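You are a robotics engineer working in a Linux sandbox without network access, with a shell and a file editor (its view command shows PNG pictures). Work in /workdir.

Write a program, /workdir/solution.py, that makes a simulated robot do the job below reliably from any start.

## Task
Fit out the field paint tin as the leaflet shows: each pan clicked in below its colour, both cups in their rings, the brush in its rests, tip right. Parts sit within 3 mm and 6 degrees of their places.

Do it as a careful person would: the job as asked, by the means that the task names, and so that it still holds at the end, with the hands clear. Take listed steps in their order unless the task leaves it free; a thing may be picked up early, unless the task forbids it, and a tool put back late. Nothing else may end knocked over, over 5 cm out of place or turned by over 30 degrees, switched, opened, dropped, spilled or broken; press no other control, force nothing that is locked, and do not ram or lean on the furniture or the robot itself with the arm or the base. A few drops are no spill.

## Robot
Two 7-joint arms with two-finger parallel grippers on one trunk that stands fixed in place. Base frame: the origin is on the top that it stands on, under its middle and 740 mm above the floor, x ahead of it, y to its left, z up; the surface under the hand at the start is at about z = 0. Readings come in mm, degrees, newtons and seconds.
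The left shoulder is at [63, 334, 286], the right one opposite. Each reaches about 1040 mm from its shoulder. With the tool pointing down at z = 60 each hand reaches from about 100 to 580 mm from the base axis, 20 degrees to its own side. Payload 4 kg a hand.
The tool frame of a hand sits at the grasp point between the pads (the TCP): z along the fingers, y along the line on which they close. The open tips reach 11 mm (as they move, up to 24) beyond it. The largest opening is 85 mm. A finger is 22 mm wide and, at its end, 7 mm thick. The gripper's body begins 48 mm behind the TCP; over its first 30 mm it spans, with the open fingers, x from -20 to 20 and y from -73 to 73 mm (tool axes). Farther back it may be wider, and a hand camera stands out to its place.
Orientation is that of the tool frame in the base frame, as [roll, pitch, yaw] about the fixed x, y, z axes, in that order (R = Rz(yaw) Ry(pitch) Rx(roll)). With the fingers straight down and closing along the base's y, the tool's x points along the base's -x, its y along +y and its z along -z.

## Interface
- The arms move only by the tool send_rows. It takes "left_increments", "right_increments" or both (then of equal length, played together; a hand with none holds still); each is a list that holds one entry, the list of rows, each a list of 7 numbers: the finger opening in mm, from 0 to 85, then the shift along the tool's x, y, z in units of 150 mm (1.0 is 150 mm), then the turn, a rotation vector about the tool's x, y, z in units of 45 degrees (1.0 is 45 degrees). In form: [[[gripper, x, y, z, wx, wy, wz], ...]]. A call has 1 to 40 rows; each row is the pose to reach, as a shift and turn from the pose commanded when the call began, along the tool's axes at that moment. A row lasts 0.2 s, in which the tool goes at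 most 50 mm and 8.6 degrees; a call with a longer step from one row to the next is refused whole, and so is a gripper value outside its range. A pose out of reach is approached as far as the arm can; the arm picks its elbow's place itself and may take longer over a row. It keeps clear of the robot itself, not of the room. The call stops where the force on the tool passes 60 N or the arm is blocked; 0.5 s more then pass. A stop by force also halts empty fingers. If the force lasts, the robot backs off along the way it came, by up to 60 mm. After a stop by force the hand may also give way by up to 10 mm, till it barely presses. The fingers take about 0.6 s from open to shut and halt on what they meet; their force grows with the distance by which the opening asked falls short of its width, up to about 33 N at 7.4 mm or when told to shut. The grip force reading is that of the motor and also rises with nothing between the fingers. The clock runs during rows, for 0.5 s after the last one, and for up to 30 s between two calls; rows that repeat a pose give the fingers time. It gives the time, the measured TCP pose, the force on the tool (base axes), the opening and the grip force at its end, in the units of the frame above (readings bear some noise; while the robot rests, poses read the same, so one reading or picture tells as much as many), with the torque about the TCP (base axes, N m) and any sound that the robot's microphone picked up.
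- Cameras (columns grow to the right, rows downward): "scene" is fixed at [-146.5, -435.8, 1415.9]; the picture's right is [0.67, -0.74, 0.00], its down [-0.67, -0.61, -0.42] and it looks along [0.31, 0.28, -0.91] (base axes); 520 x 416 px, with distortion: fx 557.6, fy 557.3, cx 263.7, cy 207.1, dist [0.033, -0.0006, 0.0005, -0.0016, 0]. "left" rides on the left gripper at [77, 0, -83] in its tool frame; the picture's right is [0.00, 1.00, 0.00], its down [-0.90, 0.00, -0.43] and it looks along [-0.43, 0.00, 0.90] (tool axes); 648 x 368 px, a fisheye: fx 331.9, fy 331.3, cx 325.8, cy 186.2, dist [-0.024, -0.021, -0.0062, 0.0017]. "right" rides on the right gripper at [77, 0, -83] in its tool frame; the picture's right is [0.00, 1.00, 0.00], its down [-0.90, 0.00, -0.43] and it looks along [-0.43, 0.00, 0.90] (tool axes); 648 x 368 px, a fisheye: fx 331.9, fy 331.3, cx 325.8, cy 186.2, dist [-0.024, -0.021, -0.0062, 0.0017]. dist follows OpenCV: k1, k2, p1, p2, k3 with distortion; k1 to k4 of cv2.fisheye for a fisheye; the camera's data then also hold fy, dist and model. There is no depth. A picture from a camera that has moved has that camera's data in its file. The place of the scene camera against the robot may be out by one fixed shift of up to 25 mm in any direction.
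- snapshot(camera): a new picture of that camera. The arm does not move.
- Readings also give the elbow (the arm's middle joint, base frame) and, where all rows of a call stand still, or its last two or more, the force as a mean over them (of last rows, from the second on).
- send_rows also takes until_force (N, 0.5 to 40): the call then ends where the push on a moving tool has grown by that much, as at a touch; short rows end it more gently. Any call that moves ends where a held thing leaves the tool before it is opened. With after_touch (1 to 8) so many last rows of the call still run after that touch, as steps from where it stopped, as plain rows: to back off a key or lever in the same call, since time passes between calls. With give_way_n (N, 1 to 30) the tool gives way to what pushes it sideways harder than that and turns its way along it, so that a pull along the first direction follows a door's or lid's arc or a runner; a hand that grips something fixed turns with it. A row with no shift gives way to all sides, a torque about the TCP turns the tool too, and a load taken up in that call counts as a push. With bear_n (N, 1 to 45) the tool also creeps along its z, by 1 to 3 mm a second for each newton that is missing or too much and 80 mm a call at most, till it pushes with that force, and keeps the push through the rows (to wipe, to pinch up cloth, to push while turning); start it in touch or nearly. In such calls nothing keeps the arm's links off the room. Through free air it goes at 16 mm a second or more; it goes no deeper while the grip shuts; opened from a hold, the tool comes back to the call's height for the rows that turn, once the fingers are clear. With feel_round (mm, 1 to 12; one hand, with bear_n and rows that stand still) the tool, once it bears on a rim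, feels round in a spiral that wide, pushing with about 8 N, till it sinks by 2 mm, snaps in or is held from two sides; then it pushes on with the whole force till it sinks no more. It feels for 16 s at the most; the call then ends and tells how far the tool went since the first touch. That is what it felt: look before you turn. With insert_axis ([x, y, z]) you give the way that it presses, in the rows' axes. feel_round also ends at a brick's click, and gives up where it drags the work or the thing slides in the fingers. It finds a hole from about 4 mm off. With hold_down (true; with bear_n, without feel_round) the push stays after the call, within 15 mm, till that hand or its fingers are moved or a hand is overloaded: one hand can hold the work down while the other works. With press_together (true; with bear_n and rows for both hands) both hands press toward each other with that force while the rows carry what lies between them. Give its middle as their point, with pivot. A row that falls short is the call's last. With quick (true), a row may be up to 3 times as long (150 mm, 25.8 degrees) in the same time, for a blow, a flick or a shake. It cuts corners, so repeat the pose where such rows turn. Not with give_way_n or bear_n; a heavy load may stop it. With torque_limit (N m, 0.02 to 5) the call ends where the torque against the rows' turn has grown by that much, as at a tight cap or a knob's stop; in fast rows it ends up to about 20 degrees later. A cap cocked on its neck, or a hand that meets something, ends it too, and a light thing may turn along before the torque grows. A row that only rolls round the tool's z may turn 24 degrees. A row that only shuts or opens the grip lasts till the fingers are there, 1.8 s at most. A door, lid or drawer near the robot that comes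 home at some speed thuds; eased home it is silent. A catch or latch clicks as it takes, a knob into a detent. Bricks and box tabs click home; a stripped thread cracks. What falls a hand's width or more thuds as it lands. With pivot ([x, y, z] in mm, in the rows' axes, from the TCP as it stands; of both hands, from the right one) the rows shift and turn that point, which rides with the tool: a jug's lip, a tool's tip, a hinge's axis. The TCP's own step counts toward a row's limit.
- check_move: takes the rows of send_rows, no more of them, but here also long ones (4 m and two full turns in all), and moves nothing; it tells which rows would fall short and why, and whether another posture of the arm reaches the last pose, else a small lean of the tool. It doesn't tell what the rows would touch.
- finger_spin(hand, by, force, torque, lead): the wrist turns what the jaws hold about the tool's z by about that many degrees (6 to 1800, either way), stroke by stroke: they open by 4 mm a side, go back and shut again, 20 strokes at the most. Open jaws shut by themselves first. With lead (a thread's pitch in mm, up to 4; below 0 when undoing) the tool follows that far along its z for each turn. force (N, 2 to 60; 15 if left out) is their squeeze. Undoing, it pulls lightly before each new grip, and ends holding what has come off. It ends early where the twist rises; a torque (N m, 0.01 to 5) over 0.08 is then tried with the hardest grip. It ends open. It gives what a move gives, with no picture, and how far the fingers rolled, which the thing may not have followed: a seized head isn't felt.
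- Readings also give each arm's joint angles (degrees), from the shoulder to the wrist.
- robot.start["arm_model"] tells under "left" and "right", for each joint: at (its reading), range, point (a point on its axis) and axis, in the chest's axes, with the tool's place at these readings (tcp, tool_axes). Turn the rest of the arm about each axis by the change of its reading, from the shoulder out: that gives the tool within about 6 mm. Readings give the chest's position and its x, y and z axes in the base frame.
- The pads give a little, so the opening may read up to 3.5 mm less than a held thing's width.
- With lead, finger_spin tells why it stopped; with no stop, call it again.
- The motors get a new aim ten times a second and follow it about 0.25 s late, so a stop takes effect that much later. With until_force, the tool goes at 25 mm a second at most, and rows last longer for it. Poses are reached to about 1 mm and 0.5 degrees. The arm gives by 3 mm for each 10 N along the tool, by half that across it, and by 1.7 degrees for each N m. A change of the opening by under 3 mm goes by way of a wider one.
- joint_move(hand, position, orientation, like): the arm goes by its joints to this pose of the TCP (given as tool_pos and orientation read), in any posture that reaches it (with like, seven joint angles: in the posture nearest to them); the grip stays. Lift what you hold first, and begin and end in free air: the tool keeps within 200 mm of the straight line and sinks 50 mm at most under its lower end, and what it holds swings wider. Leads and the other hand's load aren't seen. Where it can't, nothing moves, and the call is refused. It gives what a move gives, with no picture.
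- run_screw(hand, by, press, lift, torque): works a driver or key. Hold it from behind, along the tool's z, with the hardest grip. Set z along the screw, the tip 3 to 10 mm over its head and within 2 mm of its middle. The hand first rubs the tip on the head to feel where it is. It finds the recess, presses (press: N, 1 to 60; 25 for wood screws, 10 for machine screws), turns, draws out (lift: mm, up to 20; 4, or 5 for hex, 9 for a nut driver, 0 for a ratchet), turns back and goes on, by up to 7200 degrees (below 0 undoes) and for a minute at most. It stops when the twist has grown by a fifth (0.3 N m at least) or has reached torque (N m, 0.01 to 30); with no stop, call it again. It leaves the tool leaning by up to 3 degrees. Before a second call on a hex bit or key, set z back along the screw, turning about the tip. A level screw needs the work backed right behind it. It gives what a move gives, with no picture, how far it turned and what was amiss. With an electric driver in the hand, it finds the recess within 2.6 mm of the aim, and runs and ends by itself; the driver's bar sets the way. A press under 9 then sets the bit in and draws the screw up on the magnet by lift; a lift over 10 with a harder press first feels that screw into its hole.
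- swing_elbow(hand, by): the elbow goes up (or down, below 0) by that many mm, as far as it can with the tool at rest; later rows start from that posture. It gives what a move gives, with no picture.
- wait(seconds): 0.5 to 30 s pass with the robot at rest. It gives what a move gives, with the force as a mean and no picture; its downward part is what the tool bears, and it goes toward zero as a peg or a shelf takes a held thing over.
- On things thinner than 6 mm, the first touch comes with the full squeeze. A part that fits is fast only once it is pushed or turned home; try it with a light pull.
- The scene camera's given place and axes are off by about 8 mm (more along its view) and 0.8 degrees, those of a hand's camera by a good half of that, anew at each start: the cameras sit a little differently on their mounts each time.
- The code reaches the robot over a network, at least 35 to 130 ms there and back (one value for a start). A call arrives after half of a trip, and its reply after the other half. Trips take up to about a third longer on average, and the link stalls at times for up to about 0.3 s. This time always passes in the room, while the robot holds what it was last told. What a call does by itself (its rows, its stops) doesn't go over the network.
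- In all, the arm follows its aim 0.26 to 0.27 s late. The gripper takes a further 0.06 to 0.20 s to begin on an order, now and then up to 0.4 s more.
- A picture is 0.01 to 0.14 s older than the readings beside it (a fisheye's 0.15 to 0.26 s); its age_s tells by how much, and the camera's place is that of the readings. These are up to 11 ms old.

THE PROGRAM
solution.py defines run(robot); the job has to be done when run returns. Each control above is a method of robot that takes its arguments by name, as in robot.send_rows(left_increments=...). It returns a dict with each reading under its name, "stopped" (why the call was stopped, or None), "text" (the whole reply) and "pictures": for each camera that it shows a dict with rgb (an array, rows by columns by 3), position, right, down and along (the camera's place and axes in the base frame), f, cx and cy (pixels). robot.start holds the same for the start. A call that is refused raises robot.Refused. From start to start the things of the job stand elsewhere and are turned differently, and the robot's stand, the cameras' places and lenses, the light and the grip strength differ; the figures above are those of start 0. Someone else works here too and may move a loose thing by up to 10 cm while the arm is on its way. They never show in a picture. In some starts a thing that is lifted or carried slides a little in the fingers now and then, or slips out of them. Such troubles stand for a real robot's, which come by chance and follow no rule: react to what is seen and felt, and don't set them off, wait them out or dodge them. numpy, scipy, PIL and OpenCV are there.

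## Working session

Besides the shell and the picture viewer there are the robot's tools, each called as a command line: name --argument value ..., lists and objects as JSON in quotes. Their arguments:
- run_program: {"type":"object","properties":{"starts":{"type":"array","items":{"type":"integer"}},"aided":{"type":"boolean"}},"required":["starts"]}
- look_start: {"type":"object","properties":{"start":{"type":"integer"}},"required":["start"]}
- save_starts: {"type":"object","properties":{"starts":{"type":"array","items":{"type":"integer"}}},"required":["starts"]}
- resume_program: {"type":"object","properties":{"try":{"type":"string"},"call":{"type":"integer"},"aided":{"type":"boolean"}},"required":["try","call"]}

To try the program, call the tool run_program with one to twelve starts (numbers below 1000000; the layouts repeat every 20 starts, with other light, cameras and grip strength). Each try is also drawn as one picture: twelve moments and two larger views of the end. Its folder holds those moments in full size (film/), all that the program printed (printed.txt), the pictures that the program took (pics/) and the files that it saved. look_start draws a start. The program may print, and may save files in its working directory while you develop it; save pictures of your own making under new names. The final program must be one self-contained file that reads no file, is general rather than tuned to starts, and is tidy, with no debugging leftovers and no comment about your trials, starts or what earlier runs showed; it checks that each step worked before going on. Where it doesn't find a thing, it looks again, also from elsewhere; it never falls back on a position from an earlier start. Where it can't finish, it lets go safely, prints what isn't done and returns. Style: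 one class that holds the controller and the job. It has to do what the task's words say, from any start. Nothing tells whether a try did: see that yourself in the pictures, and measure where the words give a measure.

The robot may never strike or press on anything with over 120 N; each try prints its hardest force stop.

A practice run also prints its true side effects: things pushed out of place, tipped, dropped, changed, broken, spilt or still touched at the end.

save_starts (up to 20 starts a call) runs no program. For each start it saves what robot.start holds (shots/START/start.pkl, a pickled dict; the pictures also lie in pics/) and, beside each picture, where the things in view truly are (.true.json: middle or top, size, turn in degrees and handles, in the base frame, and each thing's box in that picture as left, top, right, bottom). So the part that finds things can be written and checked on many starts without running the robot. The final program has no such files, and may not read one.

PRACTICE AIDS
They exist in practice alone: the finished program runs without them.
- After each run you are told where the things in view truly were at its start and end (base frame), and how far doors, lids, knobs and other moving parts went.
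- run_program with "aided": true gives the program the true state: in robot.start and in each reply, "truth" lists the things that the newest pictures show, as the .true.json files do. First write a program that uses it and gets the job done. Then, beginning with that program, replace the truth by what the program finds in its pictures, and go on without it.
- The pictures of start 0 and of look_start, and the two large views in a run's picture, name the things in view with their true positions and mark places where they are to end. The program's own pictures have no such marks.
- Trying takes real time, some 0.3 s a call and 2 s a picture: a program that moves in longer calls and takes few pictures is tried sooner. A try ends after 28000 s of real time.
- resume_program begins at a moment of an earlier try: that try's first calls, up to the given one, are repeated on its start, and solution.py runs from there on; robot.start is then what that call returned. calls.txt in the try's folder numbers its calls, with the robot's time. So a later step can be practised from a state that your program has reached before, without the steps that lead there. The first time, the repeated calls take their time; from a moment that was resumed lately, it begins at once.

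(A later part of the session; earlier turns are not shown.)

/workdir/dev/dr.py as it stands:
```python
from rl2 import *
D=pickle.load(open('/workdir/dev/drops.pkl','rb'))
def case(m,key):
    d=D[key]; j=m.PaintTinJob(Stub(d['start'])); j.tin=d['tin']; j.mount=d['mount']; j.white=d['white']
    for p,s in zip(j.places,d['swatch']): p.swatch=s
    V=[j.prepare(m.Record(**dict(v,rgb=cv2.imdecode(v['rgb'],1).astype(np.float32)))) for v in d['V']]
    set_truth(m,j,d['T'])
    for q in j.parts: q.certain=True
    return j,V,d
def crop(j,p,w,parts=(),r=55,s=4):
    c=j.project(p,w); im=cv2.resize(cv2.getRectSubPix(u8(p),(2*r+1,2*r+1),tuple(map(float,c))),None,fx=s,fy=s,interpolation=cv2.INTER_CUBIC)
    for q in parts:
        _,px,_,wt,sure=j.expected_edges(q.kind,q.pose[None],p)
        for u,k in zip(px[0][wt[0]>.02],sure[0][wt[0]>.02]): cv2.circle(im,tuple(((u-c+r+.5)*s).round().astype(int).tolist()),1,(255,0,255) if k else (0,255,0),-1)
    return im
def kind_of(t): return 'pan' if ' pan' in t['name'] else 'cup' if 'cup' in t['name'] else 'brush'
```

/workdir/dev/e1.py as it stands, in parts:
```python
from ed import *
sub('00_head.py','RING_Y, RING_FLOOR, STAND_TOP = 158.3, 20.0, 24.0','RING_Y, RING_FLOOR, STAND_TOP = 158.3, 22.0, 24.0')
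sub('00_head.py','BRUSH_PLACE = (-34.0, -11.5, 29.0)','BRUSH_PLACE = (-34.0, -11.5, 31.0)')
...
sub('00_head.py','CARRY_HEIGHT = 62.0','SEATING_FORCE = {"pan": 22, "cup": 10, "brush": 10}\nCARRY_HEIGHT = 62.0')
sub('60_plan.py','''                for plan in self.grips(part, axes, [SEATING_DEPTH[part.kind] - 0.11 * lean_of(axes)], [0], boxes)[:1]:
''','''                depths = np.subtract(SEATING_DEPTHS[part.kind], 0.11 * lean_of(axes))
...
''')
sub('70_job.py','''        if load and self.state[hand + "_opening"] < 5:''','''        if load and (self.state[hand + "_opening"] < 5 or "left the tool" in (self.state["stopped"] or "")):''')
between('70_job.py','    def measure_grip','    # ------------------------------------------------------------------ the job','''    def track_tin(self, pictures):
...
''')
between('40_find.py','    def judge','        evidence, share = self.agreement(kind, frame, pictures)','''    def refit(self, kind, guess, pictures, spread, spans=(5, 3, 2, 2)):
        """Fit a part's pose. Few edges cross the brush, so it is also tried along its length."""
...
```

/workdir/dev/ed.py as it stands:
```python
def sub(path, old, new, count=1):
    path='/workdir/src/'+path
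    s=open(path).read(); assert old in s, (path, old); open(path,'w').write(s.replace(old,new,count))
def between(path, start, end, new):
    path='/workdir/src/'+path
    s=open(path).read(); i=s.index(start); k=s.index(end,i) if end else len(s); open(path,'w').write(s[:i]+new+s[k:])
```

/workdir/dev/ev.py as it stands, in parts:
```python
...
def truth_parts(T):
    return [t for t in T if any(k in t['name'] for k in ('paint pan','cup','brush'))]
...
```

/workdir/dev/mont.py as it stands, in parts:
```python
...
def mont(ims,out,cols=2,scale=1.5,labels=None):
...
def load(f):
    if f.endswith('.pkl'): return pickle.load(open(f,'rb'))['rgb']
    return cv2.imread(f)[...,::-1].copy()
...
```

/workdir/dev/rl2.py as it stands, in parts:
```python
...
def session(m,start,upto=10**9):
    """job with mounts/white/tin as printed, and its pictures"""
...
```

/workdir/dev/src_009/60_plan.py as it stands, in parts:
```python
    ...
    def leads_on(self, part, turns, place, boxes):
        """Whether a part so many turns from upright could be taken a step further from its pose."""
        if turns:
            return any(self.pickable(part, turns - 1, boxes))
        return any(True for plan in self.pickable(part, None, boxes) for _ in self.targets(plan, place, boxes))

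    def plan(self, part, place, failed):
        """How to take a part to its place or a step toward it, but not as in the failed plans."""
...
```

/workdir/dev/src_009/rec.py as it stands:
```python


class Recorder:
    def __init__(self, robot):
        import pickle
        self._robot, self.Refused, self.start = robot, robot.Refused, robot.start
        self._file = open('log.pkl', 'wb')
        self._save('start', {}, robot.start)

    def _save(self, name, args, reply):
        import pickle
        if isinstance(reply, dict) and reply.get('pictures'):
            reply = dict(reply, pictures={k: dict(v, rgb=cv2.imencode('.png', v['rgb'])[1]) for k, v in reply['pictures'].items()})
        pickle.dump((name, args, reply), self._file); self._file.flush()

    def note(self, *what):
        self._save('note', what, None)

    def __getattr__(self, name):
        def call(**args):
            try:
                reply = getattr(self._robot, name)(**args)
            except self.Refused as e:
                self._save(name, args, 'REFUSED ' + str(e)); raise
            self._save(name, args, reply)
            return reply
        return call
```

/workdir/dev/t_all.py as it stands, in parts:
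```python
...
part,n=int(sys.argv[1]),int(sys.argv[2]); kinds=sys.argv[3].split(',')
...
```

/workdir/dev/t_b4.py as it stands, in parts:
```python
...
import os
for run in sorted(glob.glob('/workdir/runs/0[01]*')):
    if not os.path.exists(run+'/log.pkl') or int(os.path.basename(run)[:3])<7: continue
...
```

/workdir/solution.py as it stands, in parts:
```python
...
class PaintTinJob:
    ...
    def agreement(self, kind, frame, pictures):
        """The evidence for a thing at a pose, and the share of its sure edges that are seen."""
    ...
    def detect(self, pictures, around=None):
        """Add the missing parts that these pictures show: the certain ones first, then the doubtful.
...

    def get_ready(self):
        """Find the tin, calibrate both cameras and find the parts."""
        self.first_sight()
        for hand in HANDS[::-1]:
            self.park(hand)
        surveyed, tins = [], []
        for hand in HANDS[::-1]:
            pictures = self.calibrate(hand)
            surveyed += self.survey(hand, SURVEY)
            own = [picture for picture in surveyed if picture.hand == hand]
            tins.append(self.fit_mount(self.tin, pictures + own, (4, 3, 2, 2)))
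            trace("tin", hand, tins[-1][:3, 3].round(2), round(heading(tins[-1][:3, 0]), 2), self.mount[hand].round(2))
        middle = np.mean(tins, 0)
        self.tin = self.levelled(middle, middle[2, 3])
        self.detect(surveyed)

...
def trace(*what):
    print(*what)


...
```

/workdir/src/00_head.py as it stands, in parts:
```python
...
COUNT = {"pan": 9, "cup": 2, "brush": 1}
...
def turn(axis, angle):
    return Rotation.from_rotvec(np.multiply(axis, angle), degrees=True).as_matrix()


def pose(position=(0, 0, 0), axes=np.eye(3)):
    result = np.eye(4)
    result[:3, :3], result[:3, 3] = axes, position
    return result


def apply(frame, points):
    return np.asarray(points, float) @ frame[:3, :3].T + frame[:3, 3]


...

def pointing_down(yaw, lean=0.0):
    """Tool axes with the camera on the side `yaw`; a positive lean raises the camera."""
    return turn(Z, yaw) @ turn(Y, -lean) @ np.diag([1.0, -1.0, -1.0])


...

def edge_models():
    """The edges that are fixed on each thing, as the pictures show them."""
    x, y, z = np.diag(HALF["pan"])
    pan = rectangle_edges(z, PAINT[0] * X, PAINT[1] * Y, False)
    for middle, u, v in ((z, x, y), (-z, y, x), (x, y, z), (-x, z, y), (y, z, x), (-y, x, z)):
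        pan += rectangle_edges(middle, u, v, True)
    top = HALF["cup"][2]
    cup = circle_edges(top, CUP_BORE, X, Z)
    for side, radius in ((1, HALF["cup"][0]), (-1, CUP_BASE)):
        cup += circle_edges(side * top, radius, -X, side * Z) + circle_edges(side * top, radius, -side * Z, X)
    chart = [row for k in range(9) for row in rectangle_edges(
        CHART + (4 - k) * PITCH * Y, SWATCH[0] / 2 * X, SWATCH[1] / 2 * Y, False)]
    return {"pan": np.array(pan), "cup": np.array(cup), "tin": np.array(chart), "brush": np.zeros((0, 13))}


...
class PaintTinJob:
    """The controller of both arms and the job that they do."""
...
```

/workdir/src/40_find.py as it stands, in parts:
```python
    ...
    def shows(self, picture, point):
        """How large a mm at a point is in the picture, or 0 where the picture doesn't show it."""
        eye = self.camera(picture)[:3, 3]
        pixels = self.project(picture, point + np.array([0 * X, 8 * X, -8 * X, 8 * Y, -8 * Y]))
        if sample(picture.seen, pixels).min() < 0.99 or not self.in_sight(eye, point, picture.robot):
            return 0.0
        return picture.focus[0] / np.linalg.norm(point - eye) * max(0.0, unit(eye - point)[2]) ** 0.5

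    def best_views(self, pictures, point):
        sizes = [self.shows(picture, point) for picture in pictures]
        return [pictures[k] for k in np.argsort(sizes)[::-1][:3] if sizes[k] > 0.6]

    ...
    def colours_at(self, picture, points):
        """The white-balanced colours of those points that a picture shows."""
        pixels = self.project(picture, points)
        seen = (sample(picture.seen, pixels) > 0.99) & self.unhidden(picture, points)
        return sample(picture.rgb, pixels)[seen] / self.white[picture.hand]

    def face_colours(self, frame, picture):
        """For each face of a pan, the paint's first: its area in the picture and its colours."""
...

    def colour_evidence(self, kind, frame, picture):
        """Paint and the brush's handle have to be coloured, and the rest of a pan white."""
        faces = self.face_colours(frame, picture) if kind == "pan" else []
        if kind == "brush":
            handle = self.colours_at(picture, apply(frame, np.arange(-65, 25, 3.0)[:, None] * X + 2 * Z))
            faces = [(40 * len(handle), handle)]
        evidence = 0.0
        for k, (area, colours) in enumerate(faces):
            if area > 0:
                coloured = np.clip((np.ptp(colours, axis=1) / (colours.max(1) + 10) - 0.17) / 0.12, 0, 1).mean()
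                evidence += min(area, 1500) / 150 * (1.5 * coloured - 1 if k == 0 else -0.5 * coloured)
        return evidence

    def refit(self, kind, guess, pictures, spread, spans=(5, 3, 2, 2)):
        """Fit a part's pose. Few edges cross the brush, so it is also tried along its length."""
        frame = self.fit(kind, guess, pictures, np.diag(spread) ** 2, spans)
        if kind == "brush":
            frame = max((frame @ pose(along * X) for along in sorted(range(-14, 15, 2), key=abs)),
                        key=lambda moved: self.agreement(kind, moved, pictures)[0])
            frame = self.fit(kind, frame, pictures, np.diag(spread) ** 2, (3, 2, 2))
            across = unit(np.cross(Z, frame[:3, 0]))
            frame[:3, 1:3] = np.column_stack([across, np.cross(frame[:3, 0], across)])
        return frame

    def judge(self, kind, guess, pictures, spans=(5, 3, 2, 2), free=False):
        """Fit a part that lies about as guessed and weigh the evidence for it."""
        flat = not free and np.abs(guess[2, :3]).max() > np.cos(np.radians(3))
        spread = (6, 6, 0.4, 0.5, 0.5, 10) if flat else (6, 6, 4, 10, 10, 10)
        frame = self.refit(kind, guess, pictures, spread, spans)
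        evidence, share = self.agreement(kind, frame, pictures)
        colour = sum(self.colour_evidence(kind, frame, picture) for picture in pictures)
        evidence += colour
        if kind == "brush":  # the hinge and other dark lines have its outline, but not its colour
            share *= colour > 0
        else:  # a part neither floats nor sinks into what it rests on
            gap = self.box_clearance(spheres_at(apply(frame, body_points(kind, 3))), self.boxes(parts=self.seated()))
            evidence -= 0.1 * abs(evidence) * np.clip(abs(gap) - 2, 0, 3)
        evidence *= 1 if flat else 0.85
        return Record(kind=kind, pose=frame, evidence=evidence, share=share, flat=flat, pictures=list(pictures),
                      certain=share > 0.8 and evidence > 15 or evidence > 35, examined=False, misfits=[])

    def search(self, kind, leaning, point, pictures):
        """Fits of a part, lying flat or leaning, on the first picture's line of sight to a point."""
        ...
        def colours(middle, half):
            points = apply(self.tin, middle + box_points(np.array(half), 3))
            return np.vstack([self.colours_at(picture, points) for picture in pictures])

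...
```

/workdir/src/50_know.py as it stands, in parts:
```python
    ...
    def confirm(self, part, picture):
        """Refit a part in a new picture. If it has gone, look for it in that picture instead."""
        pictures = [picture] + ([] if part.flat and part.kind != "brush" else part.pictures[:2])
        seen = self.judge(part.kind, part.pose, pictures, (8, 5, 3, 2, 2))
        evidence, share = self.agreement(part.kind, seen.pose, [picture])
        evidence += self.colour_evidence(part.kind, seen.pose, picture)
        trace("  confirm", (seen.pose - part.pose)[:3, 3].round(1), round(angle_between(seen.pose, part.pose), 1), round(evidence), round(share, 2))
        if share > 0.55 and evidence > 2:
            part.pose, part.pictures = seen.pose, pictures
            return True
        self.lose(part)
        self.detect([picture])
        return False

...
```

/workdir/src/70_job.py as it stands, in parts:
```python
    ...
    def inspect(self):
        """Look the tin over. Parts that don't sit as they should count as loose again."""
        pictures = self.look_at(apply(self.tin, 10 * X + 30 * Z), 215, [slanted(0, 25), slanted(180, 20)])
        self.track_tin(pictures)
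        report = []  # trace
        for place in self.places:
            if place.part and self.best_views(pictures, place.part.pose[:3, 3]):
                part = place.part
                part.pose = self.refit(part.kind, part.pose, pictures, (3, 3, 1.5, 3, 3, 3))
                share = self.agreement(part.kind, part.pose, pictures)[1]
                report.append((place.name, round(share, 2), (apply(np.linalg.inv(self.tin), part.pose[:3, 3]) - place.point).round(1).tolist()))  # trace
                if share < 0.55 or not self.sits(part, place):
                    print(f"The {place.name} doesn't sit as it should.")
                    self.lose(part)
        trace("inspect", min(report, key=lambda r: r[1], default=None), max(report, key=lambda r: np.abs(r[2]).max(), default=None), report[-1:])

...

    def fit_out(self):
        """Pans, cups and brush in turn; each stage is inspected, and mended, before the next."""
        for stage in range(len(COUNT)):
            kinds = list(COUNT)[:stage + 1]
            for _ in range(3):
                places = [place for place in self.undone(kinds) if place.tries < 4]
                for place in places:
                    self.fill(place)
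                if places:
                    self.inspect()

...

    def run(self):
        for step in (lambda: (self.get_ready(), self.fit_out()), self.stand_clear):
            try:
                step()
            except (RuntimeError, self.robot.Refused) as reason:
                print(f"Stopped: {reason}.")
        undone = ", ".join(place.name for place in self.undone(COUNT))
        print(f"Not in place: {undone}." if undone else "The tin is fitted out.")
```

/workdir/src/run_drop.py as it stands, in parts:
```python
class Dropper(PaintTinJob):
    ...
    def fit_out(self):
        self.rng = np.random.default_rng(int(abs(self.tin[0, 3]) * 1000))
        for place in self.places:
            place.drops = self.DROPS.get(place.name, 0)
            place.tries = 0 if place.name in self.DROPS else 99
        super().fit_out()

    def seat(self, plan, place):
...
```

View /workdir/view/a.png

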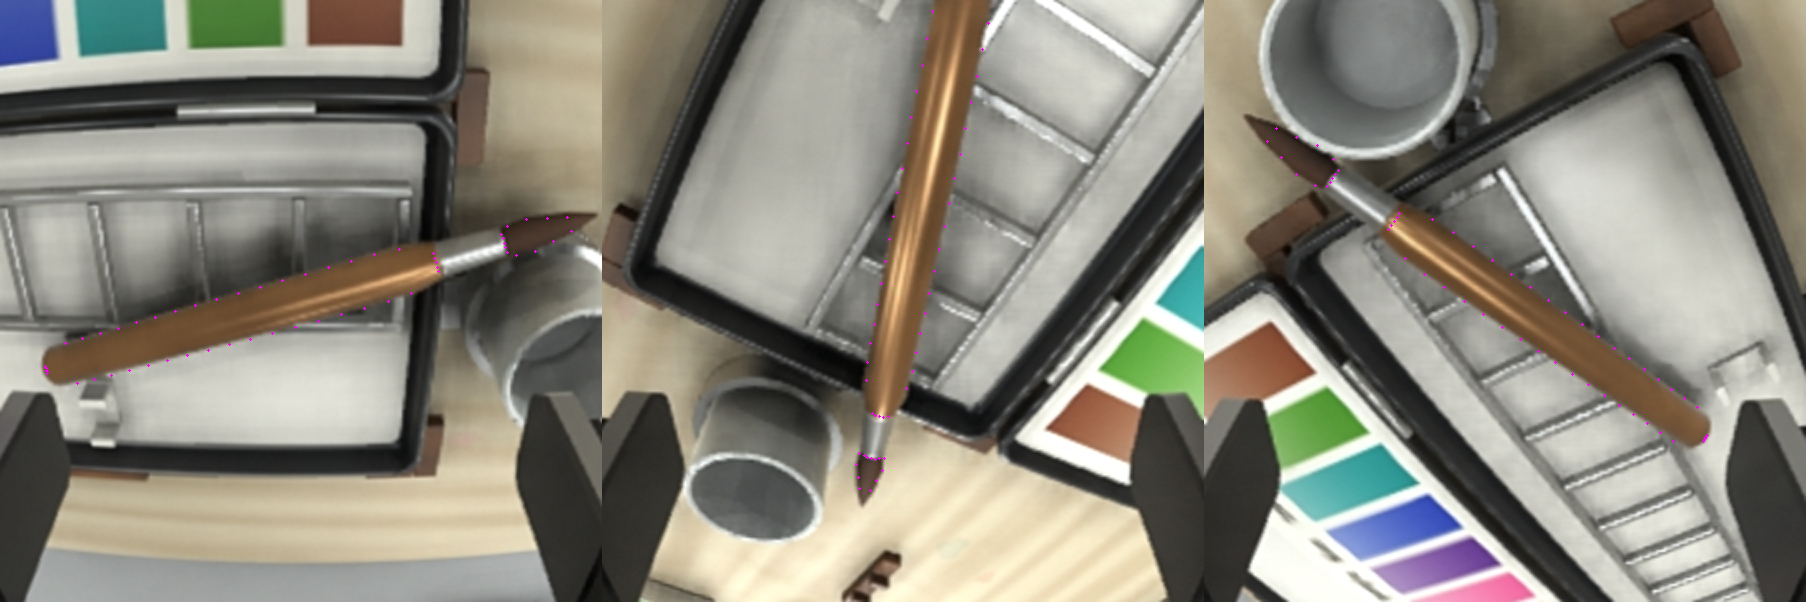

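```bash
cd /workdir/dev; cat > t_b7.py <<'E'
from dr import *
m=load(); m.trace=lambda *a:None
import os,warnings; warnings.simplefilter('ignore')
def meas(j,f,p):
    fe,ha=(j.colours_at(p,m.apply(f,np.arange(a,a+10,2.0)[:,None]*m.X+1.5*m.Z)) for a in (38,55))
    if len(fe) and len(ha): return np.log((np.median(fe,0).min()+20)/(np.median(ha,0).min()+20)),np.median(ha,0),np.median(fe,0)
def rep(j,f,P):
    w=f[:3,3]; g=f@m.pose(-38*m.X,m.turn(m.Z,180))
    for name,q in (('true',f),('flip',g)):
        r=[meas(j,q,p) for p in P if j.shows(p,w)>.6][:7]
        print('   ',name,['%.2f h%s f%d'%(a[0],a[1].round().astype(int).tolist(),a[2].min()) if a else '-' for a in r])
for run in sorted(glob.glob('/workdir/runs/0[01]*')):
    if int(os.path.basename(run)[:3])<9: continue
    try: j,P=session(m,run)
    except Exception as e: continue
    t=[t for p in P if p.truth for t in truth_parts(p.truth) if 'brush' in t['name']]
    w=np.array(t[0]['centre'],float); V=j.best_views(P[:20],w)
    f=max(j.search('brush',False,w,V),key=lambda f:f.evidence,default=None)
    print(os.path.basename(run),round(f.evidence),f.flat,(f.pose[:3,3]-w).round(1)); rep(j,f.pose,P[:20])
    if 'start103' not in run and '011' not in run: rep(j,j.tin@m.pose(m.BRUSH_PLACE,m.turn(m.Z,-90)),P[-2:])
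for key in [k for k in D if k[0]=='012t103' and D[k]['near']]:
    j,V,d=case(m,key); w=np.array(d['near'][0]['centre'],float)
    f=min([f for l in (False,True) for f in j.search('brush',l,w,V)],key=lambda f:np.linalg.norm(f.pose[:3,3]-w))
    print(key,(f.pose[:3,3]-w).round(1)); rep(j,f.pose,V)
E
time python3 t_b7.py
```

```text
009_start102 46 True [ 0.7  0.  -0.5]
    true ['1.05 h[103, 80, 67] f228', '1.19 h[88, 67, 54] f223', '-', '1.05 h[108, 80, 68] f230', '1.17 h[90, 68, 56] f225', '1.13 h[103, 78, 63] f238', '-']
    flip ['-', '-', '-0.08 h[239, 230, 206] f188', '-0.14 h[232, 222, 196] f167', '-', '-', '0.12 h[185, 174, 152] f174']
    true ['1.15 h[72, 55, 47] f190', '1.04 h[80, 59, 49] f173']
    flip ['-0.12 h[201, 200, 199] f173', '-']
009_start112 47 True [-0.1 -0.4 -0.2]
    true ['1.10 h[96, 73, 61] f224', '1.17 h[75, 55, 44] f186', '0.72 h[99, 73, 61] f146', '0.85 h[96, 72, 61] f169', '1.03 h[107, 80, 68] f226', '1.16 h[99, 75, 63] f246', '1.04 h[90, 67, 56] f194']
    flip ['-', '-', '-0.38 h[225, 210, 182] f117', '-0.09 h[236, 227, 203] f184', '-0.07 h[236, 223, 196] f181', '-', '-']
    true ['0.87 h[96, 77, 68] f190', '1.03 h[93, 70, 58] f198']
    flip ['-0.09 h[223, 221, 219] f199', '-0.14 h[235, 236, 238] f201']
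010_start107 44 True [ 0.2 -0.1 -0.5]
    true ['1.08 h[109, 83, 69] f242', '1.22 h[83, 61, 51] f218', '0.69 h[108, 80, 67] f153', '1.06 h[109, 82, 69] f238', '1.19 h[84, 62, 52] f217', '1.09 h[97, 72, 60] f219', '1.12 h[95, 70, 58] f220']
    flip ['-', '-', '-0.13 h[231, 219, 192] f166', '-0.07 h[242, 231, 204] f187', '-', '-', '-0.10 h[249, 242, 217] f195']
    true ['0.98 h[87, 68, 58] f187', '1.23 h[85, 62, 52] f225']
    flip ['-0.06 h[232, 231, 231] f216', '-0.01 h[242, 249, 251] f238']
010_start108 51 True [-0.9  0.7 -0.4]
    true ['1.16 h[99, 74, 64] f246', '1.07 h[80, 61, 52] f188', '0.72 h[91, 68, 57] f138', '0.81 h[110, 82, 70] f183', '1.01 h[118, 89, 77] f246', '1.17 h[81, 61, 51] f209', '1.02 h[77, 57, 48] f168']
    flip ['-', '-', '-0.31 h[225, 212, 186] f131', '-0.09 h[260, 250, 224] f202', '-0.05 h[248, 233, 204] f192', '-', '-']
    true ['1.29 h[68, 51, 45] f214', '1.06 h[97, 77, 70] f239']
    flip ['-0.08 h[203, 202, 202] f185', '-']
010_start111 45 True [-0.2  0.7 -0.6]
    true ['1.27 h[85, 66, 56] f250', '1.17 h[76, 57, 49] f201', '0.67 h[97, 71, 61] f138', '-', '1.12 h[99, 74, 63] f235', '1.12 h[97, 75, 65] f240', '1.10 h[81, 62, 53] f197']
    flip ['-', '-', '-0.35 h[204, 188, 164] f109', '-0.08 h[216, 205, 183] f166', '-0.13 h[224, 210, 185] f159', '-', '-']
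    true ['1.25 h[72, 55, 47] f213', '1.08 h[93, 69, 59] f212']
    flip ['-0.09 h[187, 187, 186] f169', '-0.14 h[214, 215, 216] f184']
010_start114 45 True [-0.9 -0.2  0.2]
    true ['1.23 h[91, 69, 58] f246', '1.10 h[79, 59, 49] f187', '0.66 h[96, 70, 59] f132', '-', '1.11 h[108, 80, 67] f243', '1.12 h[105, 80, 68] f249', '1.18 h[98, 74, 62] f248']
    flip ['-', '-', '-0.38 h[207, 192, 168] f108', '-0.10 h[245, 235, 210] f188', '-0.05 h[238, 224, 196] f185', '-', '-']
    true ['1.23 h[81, 61, 53] f229', '0.94 h[103, 77, 65] f196']
    flip ['-0.08 h[217, 215, 213] f196', '-0.07 h[236, 237, 239] f219']
011_start112 46 True [-0.4 -0.4 -0.3]
    true ['1.06 h[98, 74, 62] f216', '1.13 h[77, 58, 47] f187', '0.70 h[101, 74, 63] f146', '0.85 h[96, 71, 61] f168', '1.05 h[107, 80, 68] f230', '1.15 h[98, 73, 62] f239', '1.10 h[86, 63, 53] f198']
    flip ['-', '-', '-0.41 h[226, 210, 183] f114', '-0.08 h[236, 226, 202] f185', '-0.07 h[236, 223, 196] f181', '-', '-']
011_start117 44 True [-0.7  0.8 -0. ]
    true ['1.25 h[89, 67, 57] f249', '1.11 h[66, 48, 41] f165', '1.11 h[90, 68, 58] f215', '1.11 h[84, 63, 54] f202', '1.21 h[73, 54, 46] f202', '1.19 h[82, 63, 53] f219']
    flip ['-', '-', '-0.06 h[210, 197, 173] f160', '-', '-', '-0.08 h[204, 192, 170] f154']
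012_start103 58 True [-1.1  0.6 -0.7]
    true ['1.29 h[85, 64, 55] f250', '1.13 h[73, 54, 45] f180', '0.73 h[102, 76, 64] f154', '0.80 h[93, 70, 60] f158', '1.09 h[92, 69, 59] f216', '1.07 h[77, 57, 49] f180', '0.94 h[71, 52, 44] f142']
    flip ['-', '-', '-0.38 h[222, 205, 180] f116', '-0.06 h[220, 209, 186] f173', '-0.06 h[198, 185, 163] f151', '-', '-']
('012t103', 113) [-0.1  0.1 -0.6]
    true ['1.35 h[74, 56, 47] f237', '0.94 h[87, 68, 60] f184', '1.18 h[64, 50, 44] f190']
    flip ['-0.66 h[214, 212, 213] f100', '-0.16 h[227, 228, 231] f191', '-']
('012t103', 135) [-0.8  0.1 -0.7]
    true ['1.26 h[87, 64, 55] f243', '1.31 h[76, 57, 48] f232', '0.74 h[94, 70, 59] f145']
    flip ['-0.66 h[166, 157, 138] f62', '-0.66 h[98, 90, 78] f30', '0.36 h[107, 100, 89] f136']
('012t103', 157) [-0.6  0.5 -1.2]
    true ['1.20 h[87, 66, 57] f234', '1.18 h[80, 60, 52] f214', '1.10 h[74, 55, 46] f178']
    flip ['-0.34 h[216, 217, 218] f147', '1.18 h[48, 49, 53] f198', '1.27 h[37, 38, 39] f184']
('012t103', 179) [-0.4  0.8 -1. ]
    true ['1.36 h[80, 59, 50] f250', '0.78 h[110, 84, 74] f184', '1.19 h[82, 61, 52] f218']
    flip ['0.30 h[119, 120, 120] f166', '0.00 h[143, 143, 142] f142', '-0.08 h[173, 173, 173] f157']
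real	0m49.263s
user	0m46.889s
sys	0m2.287s
```

```bash
cd /workdir/dev; cat > e2.py <<'E'
from ed import *
between('40_find.py','    def colour_evidence(','    def refit(','''    def pan_colouring(self, frame, picture):
        """The evidence that a pan's paint is coloured and the rest of it white."""
        paint, *rest = self.face_colours(frame, picture)
        evidence = sum(-min(area, 1500) / 300 * coloured(colours) for area, colours in rest if area > 0)
        return evidence + (min(paint[0], 1500) / 150 * (1.5 * coloured(paint[1]) - 1) if paint[0] > 0 else 0)

    def brush_colouring(self, frame, picture):
        """The evidence that the brush has a brown handle, then a bright ferrule, then dark brown hair."""
        handle, ferrule, hair = (self.colours_at(picture, apply(frame, np.arange(*span, 2.0)[:, None] * X + 1.5 * Z))
                                 for span in ((-65, 25), (38, 48), (55, 65)))
        evidence = len(handle) / 6 * (1.5 * coloured(handle) - 1) if len(handle) else 0
        if len(ferrule) and len(hair):
            bright, dark = (np.median(colours, 0).min() + 20 for colours in (ferrule, hair))
            evidence += 13 if bright > 1.6 * dark and coloured(hair) > 0.3 else -13
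        return evidence

    def likeness(self, kind, frame, pictures):
        """As `agreement`, with the colours weighed in.

        They decide for the brush: dark lines have its outline too, and so has it itself end for end.
        """
        evidence, share = self.agreement(kind, frame, pictures)
        if kind == "pan":
            evidence += sum(self.pan_colouring(frame, picture) for picture in pictures)
        if kind == "brush":
            colouring = sum(self.brush_colouring(frame, picture) for picture in pictures)
            evidence, share = evidence + colouring, share * (colouring > 0)
        return evidence, share

''')
between('40_find.py','        evidence, share = self.agreement(kind, frame, pictures)\n        colour = sum','            gap = self','''        evidence, share = self.likeness(kind, frame, pictures)
        if kind != "brush":  # a part neither floats nor sinks into what it rests on
''')
sub('00_head.py','def pointing_down(','''def coloured(colours):
    """The share of these colours that are neither white nor grey."""
    return np.clip((np.ptp(colours, axis=1) / (colours.max(1) + 10) - 0.17) / 0.12, 0, 1).mean()


def pointing_down(''')
sub('50_know.py','''        evidence, share = self.agreement(part.kind, seen.pose, [picture])
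        evidence += self.colour_evidence(part.kind, seen.pose, picture)
''','''        evidence, share = self.likeness(part.kind, seen.pose, [picture])
''')
sub('70_job.py','share = self.agreement(part.kind, part.pose, pictures)[1]','share = self.likeness(part.kind, part.pose, pictures)[1]')
E
python3 e2.py; cd ..; ./build.sh rec.py run_rec.py; grep -n colour_evidence solution.py; cd dev;  (time python3 t_all.py 0 2 brush 012 x > /tmp/a0.txt 2>&1 &) ; time python3 t_all.py 1 2 brush 012 x; sleep 25; cat /tmp/a0.txt; cat t_det.py
```

```text
103 135 2s TRUE pocket t90: brush [10, -41, 32] t0 ev 107 sh 0.77 err 1.1 | ghost - 
103 179 14s TRUE pocket t84: brush [10, -109, 34] t4 ev 74 sh 0.63 err 1.7 | ghost brush [116, -128, 23] t4 ev -3 sh 0.00 
103 197 31s | ghost brush [59, 44, 28] t0 ev 22 sh 0.00 
103 113 13s TRUE pocket t88: brush [12, -92, 34] t0 ev 78 sh 0.66 err 1.2 | ghost brush [59, -61, 24] t3 ev 8 sh 0.00 
103 157 7s TRUE pocket t88: brush [-12, -89, 33] t1 ev 101 sh 0.72 err 1.5 | ghost brush [-59, 36, 23] t0 ev 9 sh 0.00 
from ev import *
import time
m=load()
for s in map(int,sys.argv[1:]):
    j,P=setup(m,s); T=P[0].truth+[t for p in P for t in p.truth]
    m.trace=lambda *a: None if a[-1] else print(*a)
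    t0=time.time(); j.detect([p for p in P if p.tag=='survey'],False); F=j.parts
    print('==',s,len(F),round(time.time()-t0,1))
    for p in F: print('  ',p.kind,len(p.pictures),round(p.evidence,1),round(p.share,2),compare(m,p,T)[1][:100 if not m.upright(p.pose) else 46])
real	0m47.101s
user	0m43.354s
sys	0m3.134s
```

```bash
cd /workdir/dev; cat > t_surv.py <<'E'
from dr import *
import os,warnings,time; 
m=load(); m.trace=lambda *a:None
for run in sys.argv[1:]:
    j,P=session(m,'/workdir/runs/'+run,70)
    n=next((i for i,p in enumerate(P) if p.opening<80),len(P)); P=P[:min(n,16)]
    S=P[4:8]+P[12:16]; T=[t for p in P for t in truth_parts(p.truth)]
    t0=time.time(); j.detect(S)
    print(run,len(j.parts),'%.0fs'%(time.time()-t0),[(p.kind[0],round(p.evidence),round(p.share,2),int(p.certain),int(p.flat),round(min(np.linalg.norm(p.pose[:3,3]-t['centre']) for t in T),1)) for p in j.parts if p.kind=='brush' or not p.certain], 'max err',max(round(min(np.linalg.norm(p.pose[:3,3]-t['centre']) for t in T),1) for p in j.parts),flush=True)
E
(python3 t_surv.py 009_start102 009_start112 010_start107 010_start108 > /tmp/a0.txt 2>&1 &); python3 t_surv.py 010_start111 010_start114 011_start117 012_start103; sleep 10; cat /tmp/a0.txt; awk 'length>120' /workdir/solution.py | grep -v trace
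```

```text
010_start111 12 7s [('b', 58, np.float64(0.85), 1, 1, np.float64(1.2))] max err 1.2
010_start114 12 10s [('b', 58, np.float64(0.85), 1, 1, np.float64(1.5))] max err 1.5
011_start117 12 7s [('b', 33, np.float64(0.87), 1, 1, np.float64(1.6))] max err 1.6
012_start103 12 5s [('b', 90, np.float64(0.85), 1, 1, np.float64(1.4))] max err 1.4
009_start102 12 12s [('b', 33, np.float64(0.89), 1, 1, np.float64(0.1))] max err 1.4
009_start112 12 8s [('b', 87, np.float64(0.85), 1, 1, np.float64(0.5))] max err 0.6
010_start107 12 6s [('b', 57, np.float64(0.83), 1, 1, np.float64(0.2))103 188 108s | ghost brush [58, -30, 24] t0 ev 21 sh 0.00 
    return [[*(axes @ (radius, 0, height)), *(axes @ Y * radius * np.radians(15)), *(axes @ whiter), *(axes @ normal), 0]
                    if turns is not None and not self.leads_on(Record(kind=part.kind, pose=plan.target), turns, place, boxes):
            pictures = {k: dict(v, rgb=cv2.imencode('.png', v['rgb'])[1]) for k, v in reply['pictures'].items() if name in ('start', 'snapshot')}
```

```bash
cd /workdir/dev; cat > t_b8.py <<'E'
from dr import *
m=load(); m.trace=lambda *a:None
ims=[]
for run in sys.argv[1:]:
    j,P=session(m,'/workdir/runs/'+run,70)
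    S=P[4:8]+P[12:16]; j.detect(S); b=[p for p in j.parts if p.kind=='brush'][0]
    print(run,[(p.call,round(j.agreement('brush',b.pose,[p])[0]),round(j.brush_colouring(b.pose,p),1)) for p in b.pictures])
    ims+=[crop(j,p,b.pose[:3,3],[b],120,2) for p in b.pictures]
mont(ims,'/workdir/view/a.png',3,1.0,['']*len(ims))
E
python3 t_b8.py 009_start102 011_start117; cat /tmp/a0.txt | tail -2
```

```text
009_start102 [(28, 17, np.float32(15.2))]
011_start117 [(26, 17, np.float32(15.7))]
009_start112 12 8s [('b', 87, np.float64(0.85), 1, 1, np.float64(0.5))] max err 0.6
010_start107 12 6s [('b', 57, np.float64(0.83), 1, 1, np.float64(0.2))103 188 108s |010_start108 12 24s [('b', 88, np.float64(0.85), 1, 1, np.float64(0.9)), ('p', 15, np.float64(0.95), 0, 1, np.float64(1.4))] max err 1.4
```

View /workdir/view/a.png

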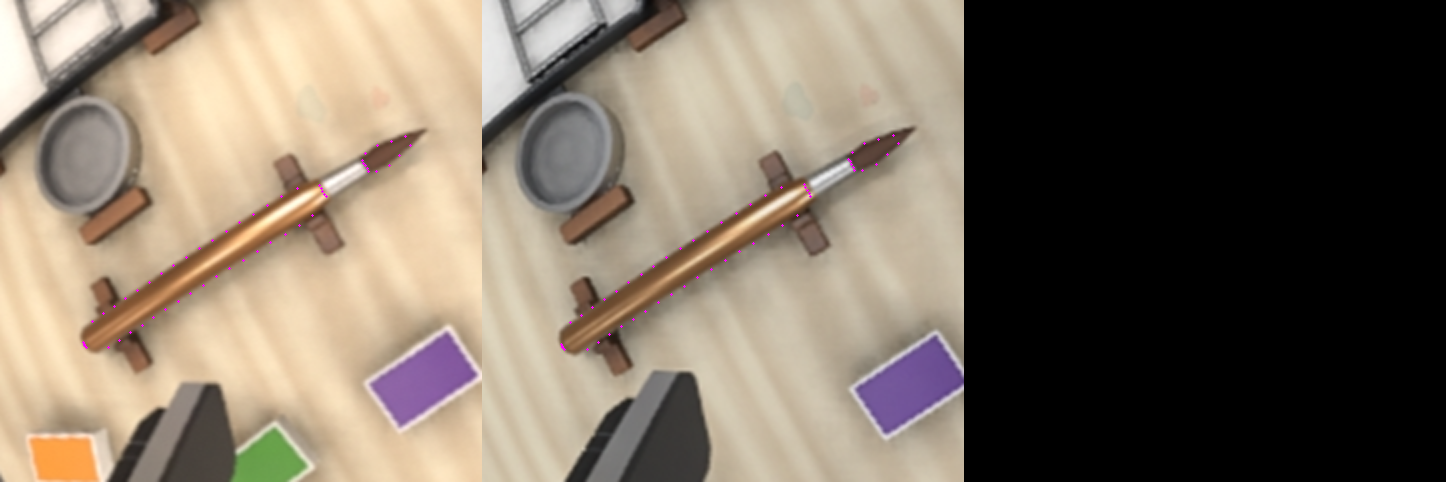

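```bash
cd /workdir/dev; cat > e2.py <<'E'
from ed import *
between('00_head.py','    return [[*(axes @ (radius, 0, height))','\n\ndef edge_models','''    row = np.array([(radius, 0, height), Y * radius * np.radians(15), whiter, normal])
    return [[*(row @ axes.T).ravel(), 0] for axes in turn(Z, np.arange(0, 360, 15.0)[:, None])]
''')
sub('60_plan.py','''                    if turns is not None and not self.leads_on(Record(kind=part.kind, pose=plan.target), turns, place, boxes):
''','''                    left = Record(kind=part.kind, pose=plan.target)
                    if turns is not None and not self.leads_on(left, turns, place, boxes):
''')
sub('70_job.py','''        """Pans, cups and brush in turn; each stage is inspected, and mended, before the next."""
''','''        """Pans, cups and brush in turn; each stage is inspected, and mended, before the next."""
        self.get_ready()
''')
between('70_job.py','    def run(self):',None,'''    def run(self):
        for step in (self.fit_out, self.stand_clear):
            try:
                step()
            except Exception as reason:  # whatever goes wrong, the hands let go and the outcome is told
                print(f"Stopped: {reason!r}.")
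                __import__("traceback").print_exc(file=__import__("sys").stdout)  # trace
        undone = ", ".join(place.name for place in self.undone(COUNT))
        print(f"Not in place: {undone}." if undone else "The tin is fitted out.")
''')
sub('run_drop.py','''    def fit_out(self):
        self.rng''','''    def get_ready(self):
        super().get_ready()
        self.rng''')
sub('run_drop.py','''        super().fit_out()
''','')
E
python3 e2.py; cd ..; cat > final.sh <<'E'
#!/bin/sh
cd /workdir/src; (cat [0-9][0-9]_*.py | grep -v -e 'trace(' -e '# trace'; printf '\n\ndef run(robot):\n    PaintTinJob(robot).run()\n') > ../solution.py
python3 -m py_compile ../solution.py && rm -rf ../__pycache__
E
chmod +x final.sh; ./final.sh; wc solution.py; awk 'length>120' solution.py; python3 -m pyflakes solution.py 2>&1 | head; grep -n "trace\|truth\|open(" solution.py; cp solution.py dev/final_a.py;  ./build.sh rec.py run_rec.py; cd dev;  python3 t_surv.py 010_start111
```

```text
 1637 10488 87649 solution.py
python3.13: No module named pyflakes
010_start111 12 4s [('b', 58, np.float64(0.85), 1, 1, np.float64(1.2))] max err 1.2
```

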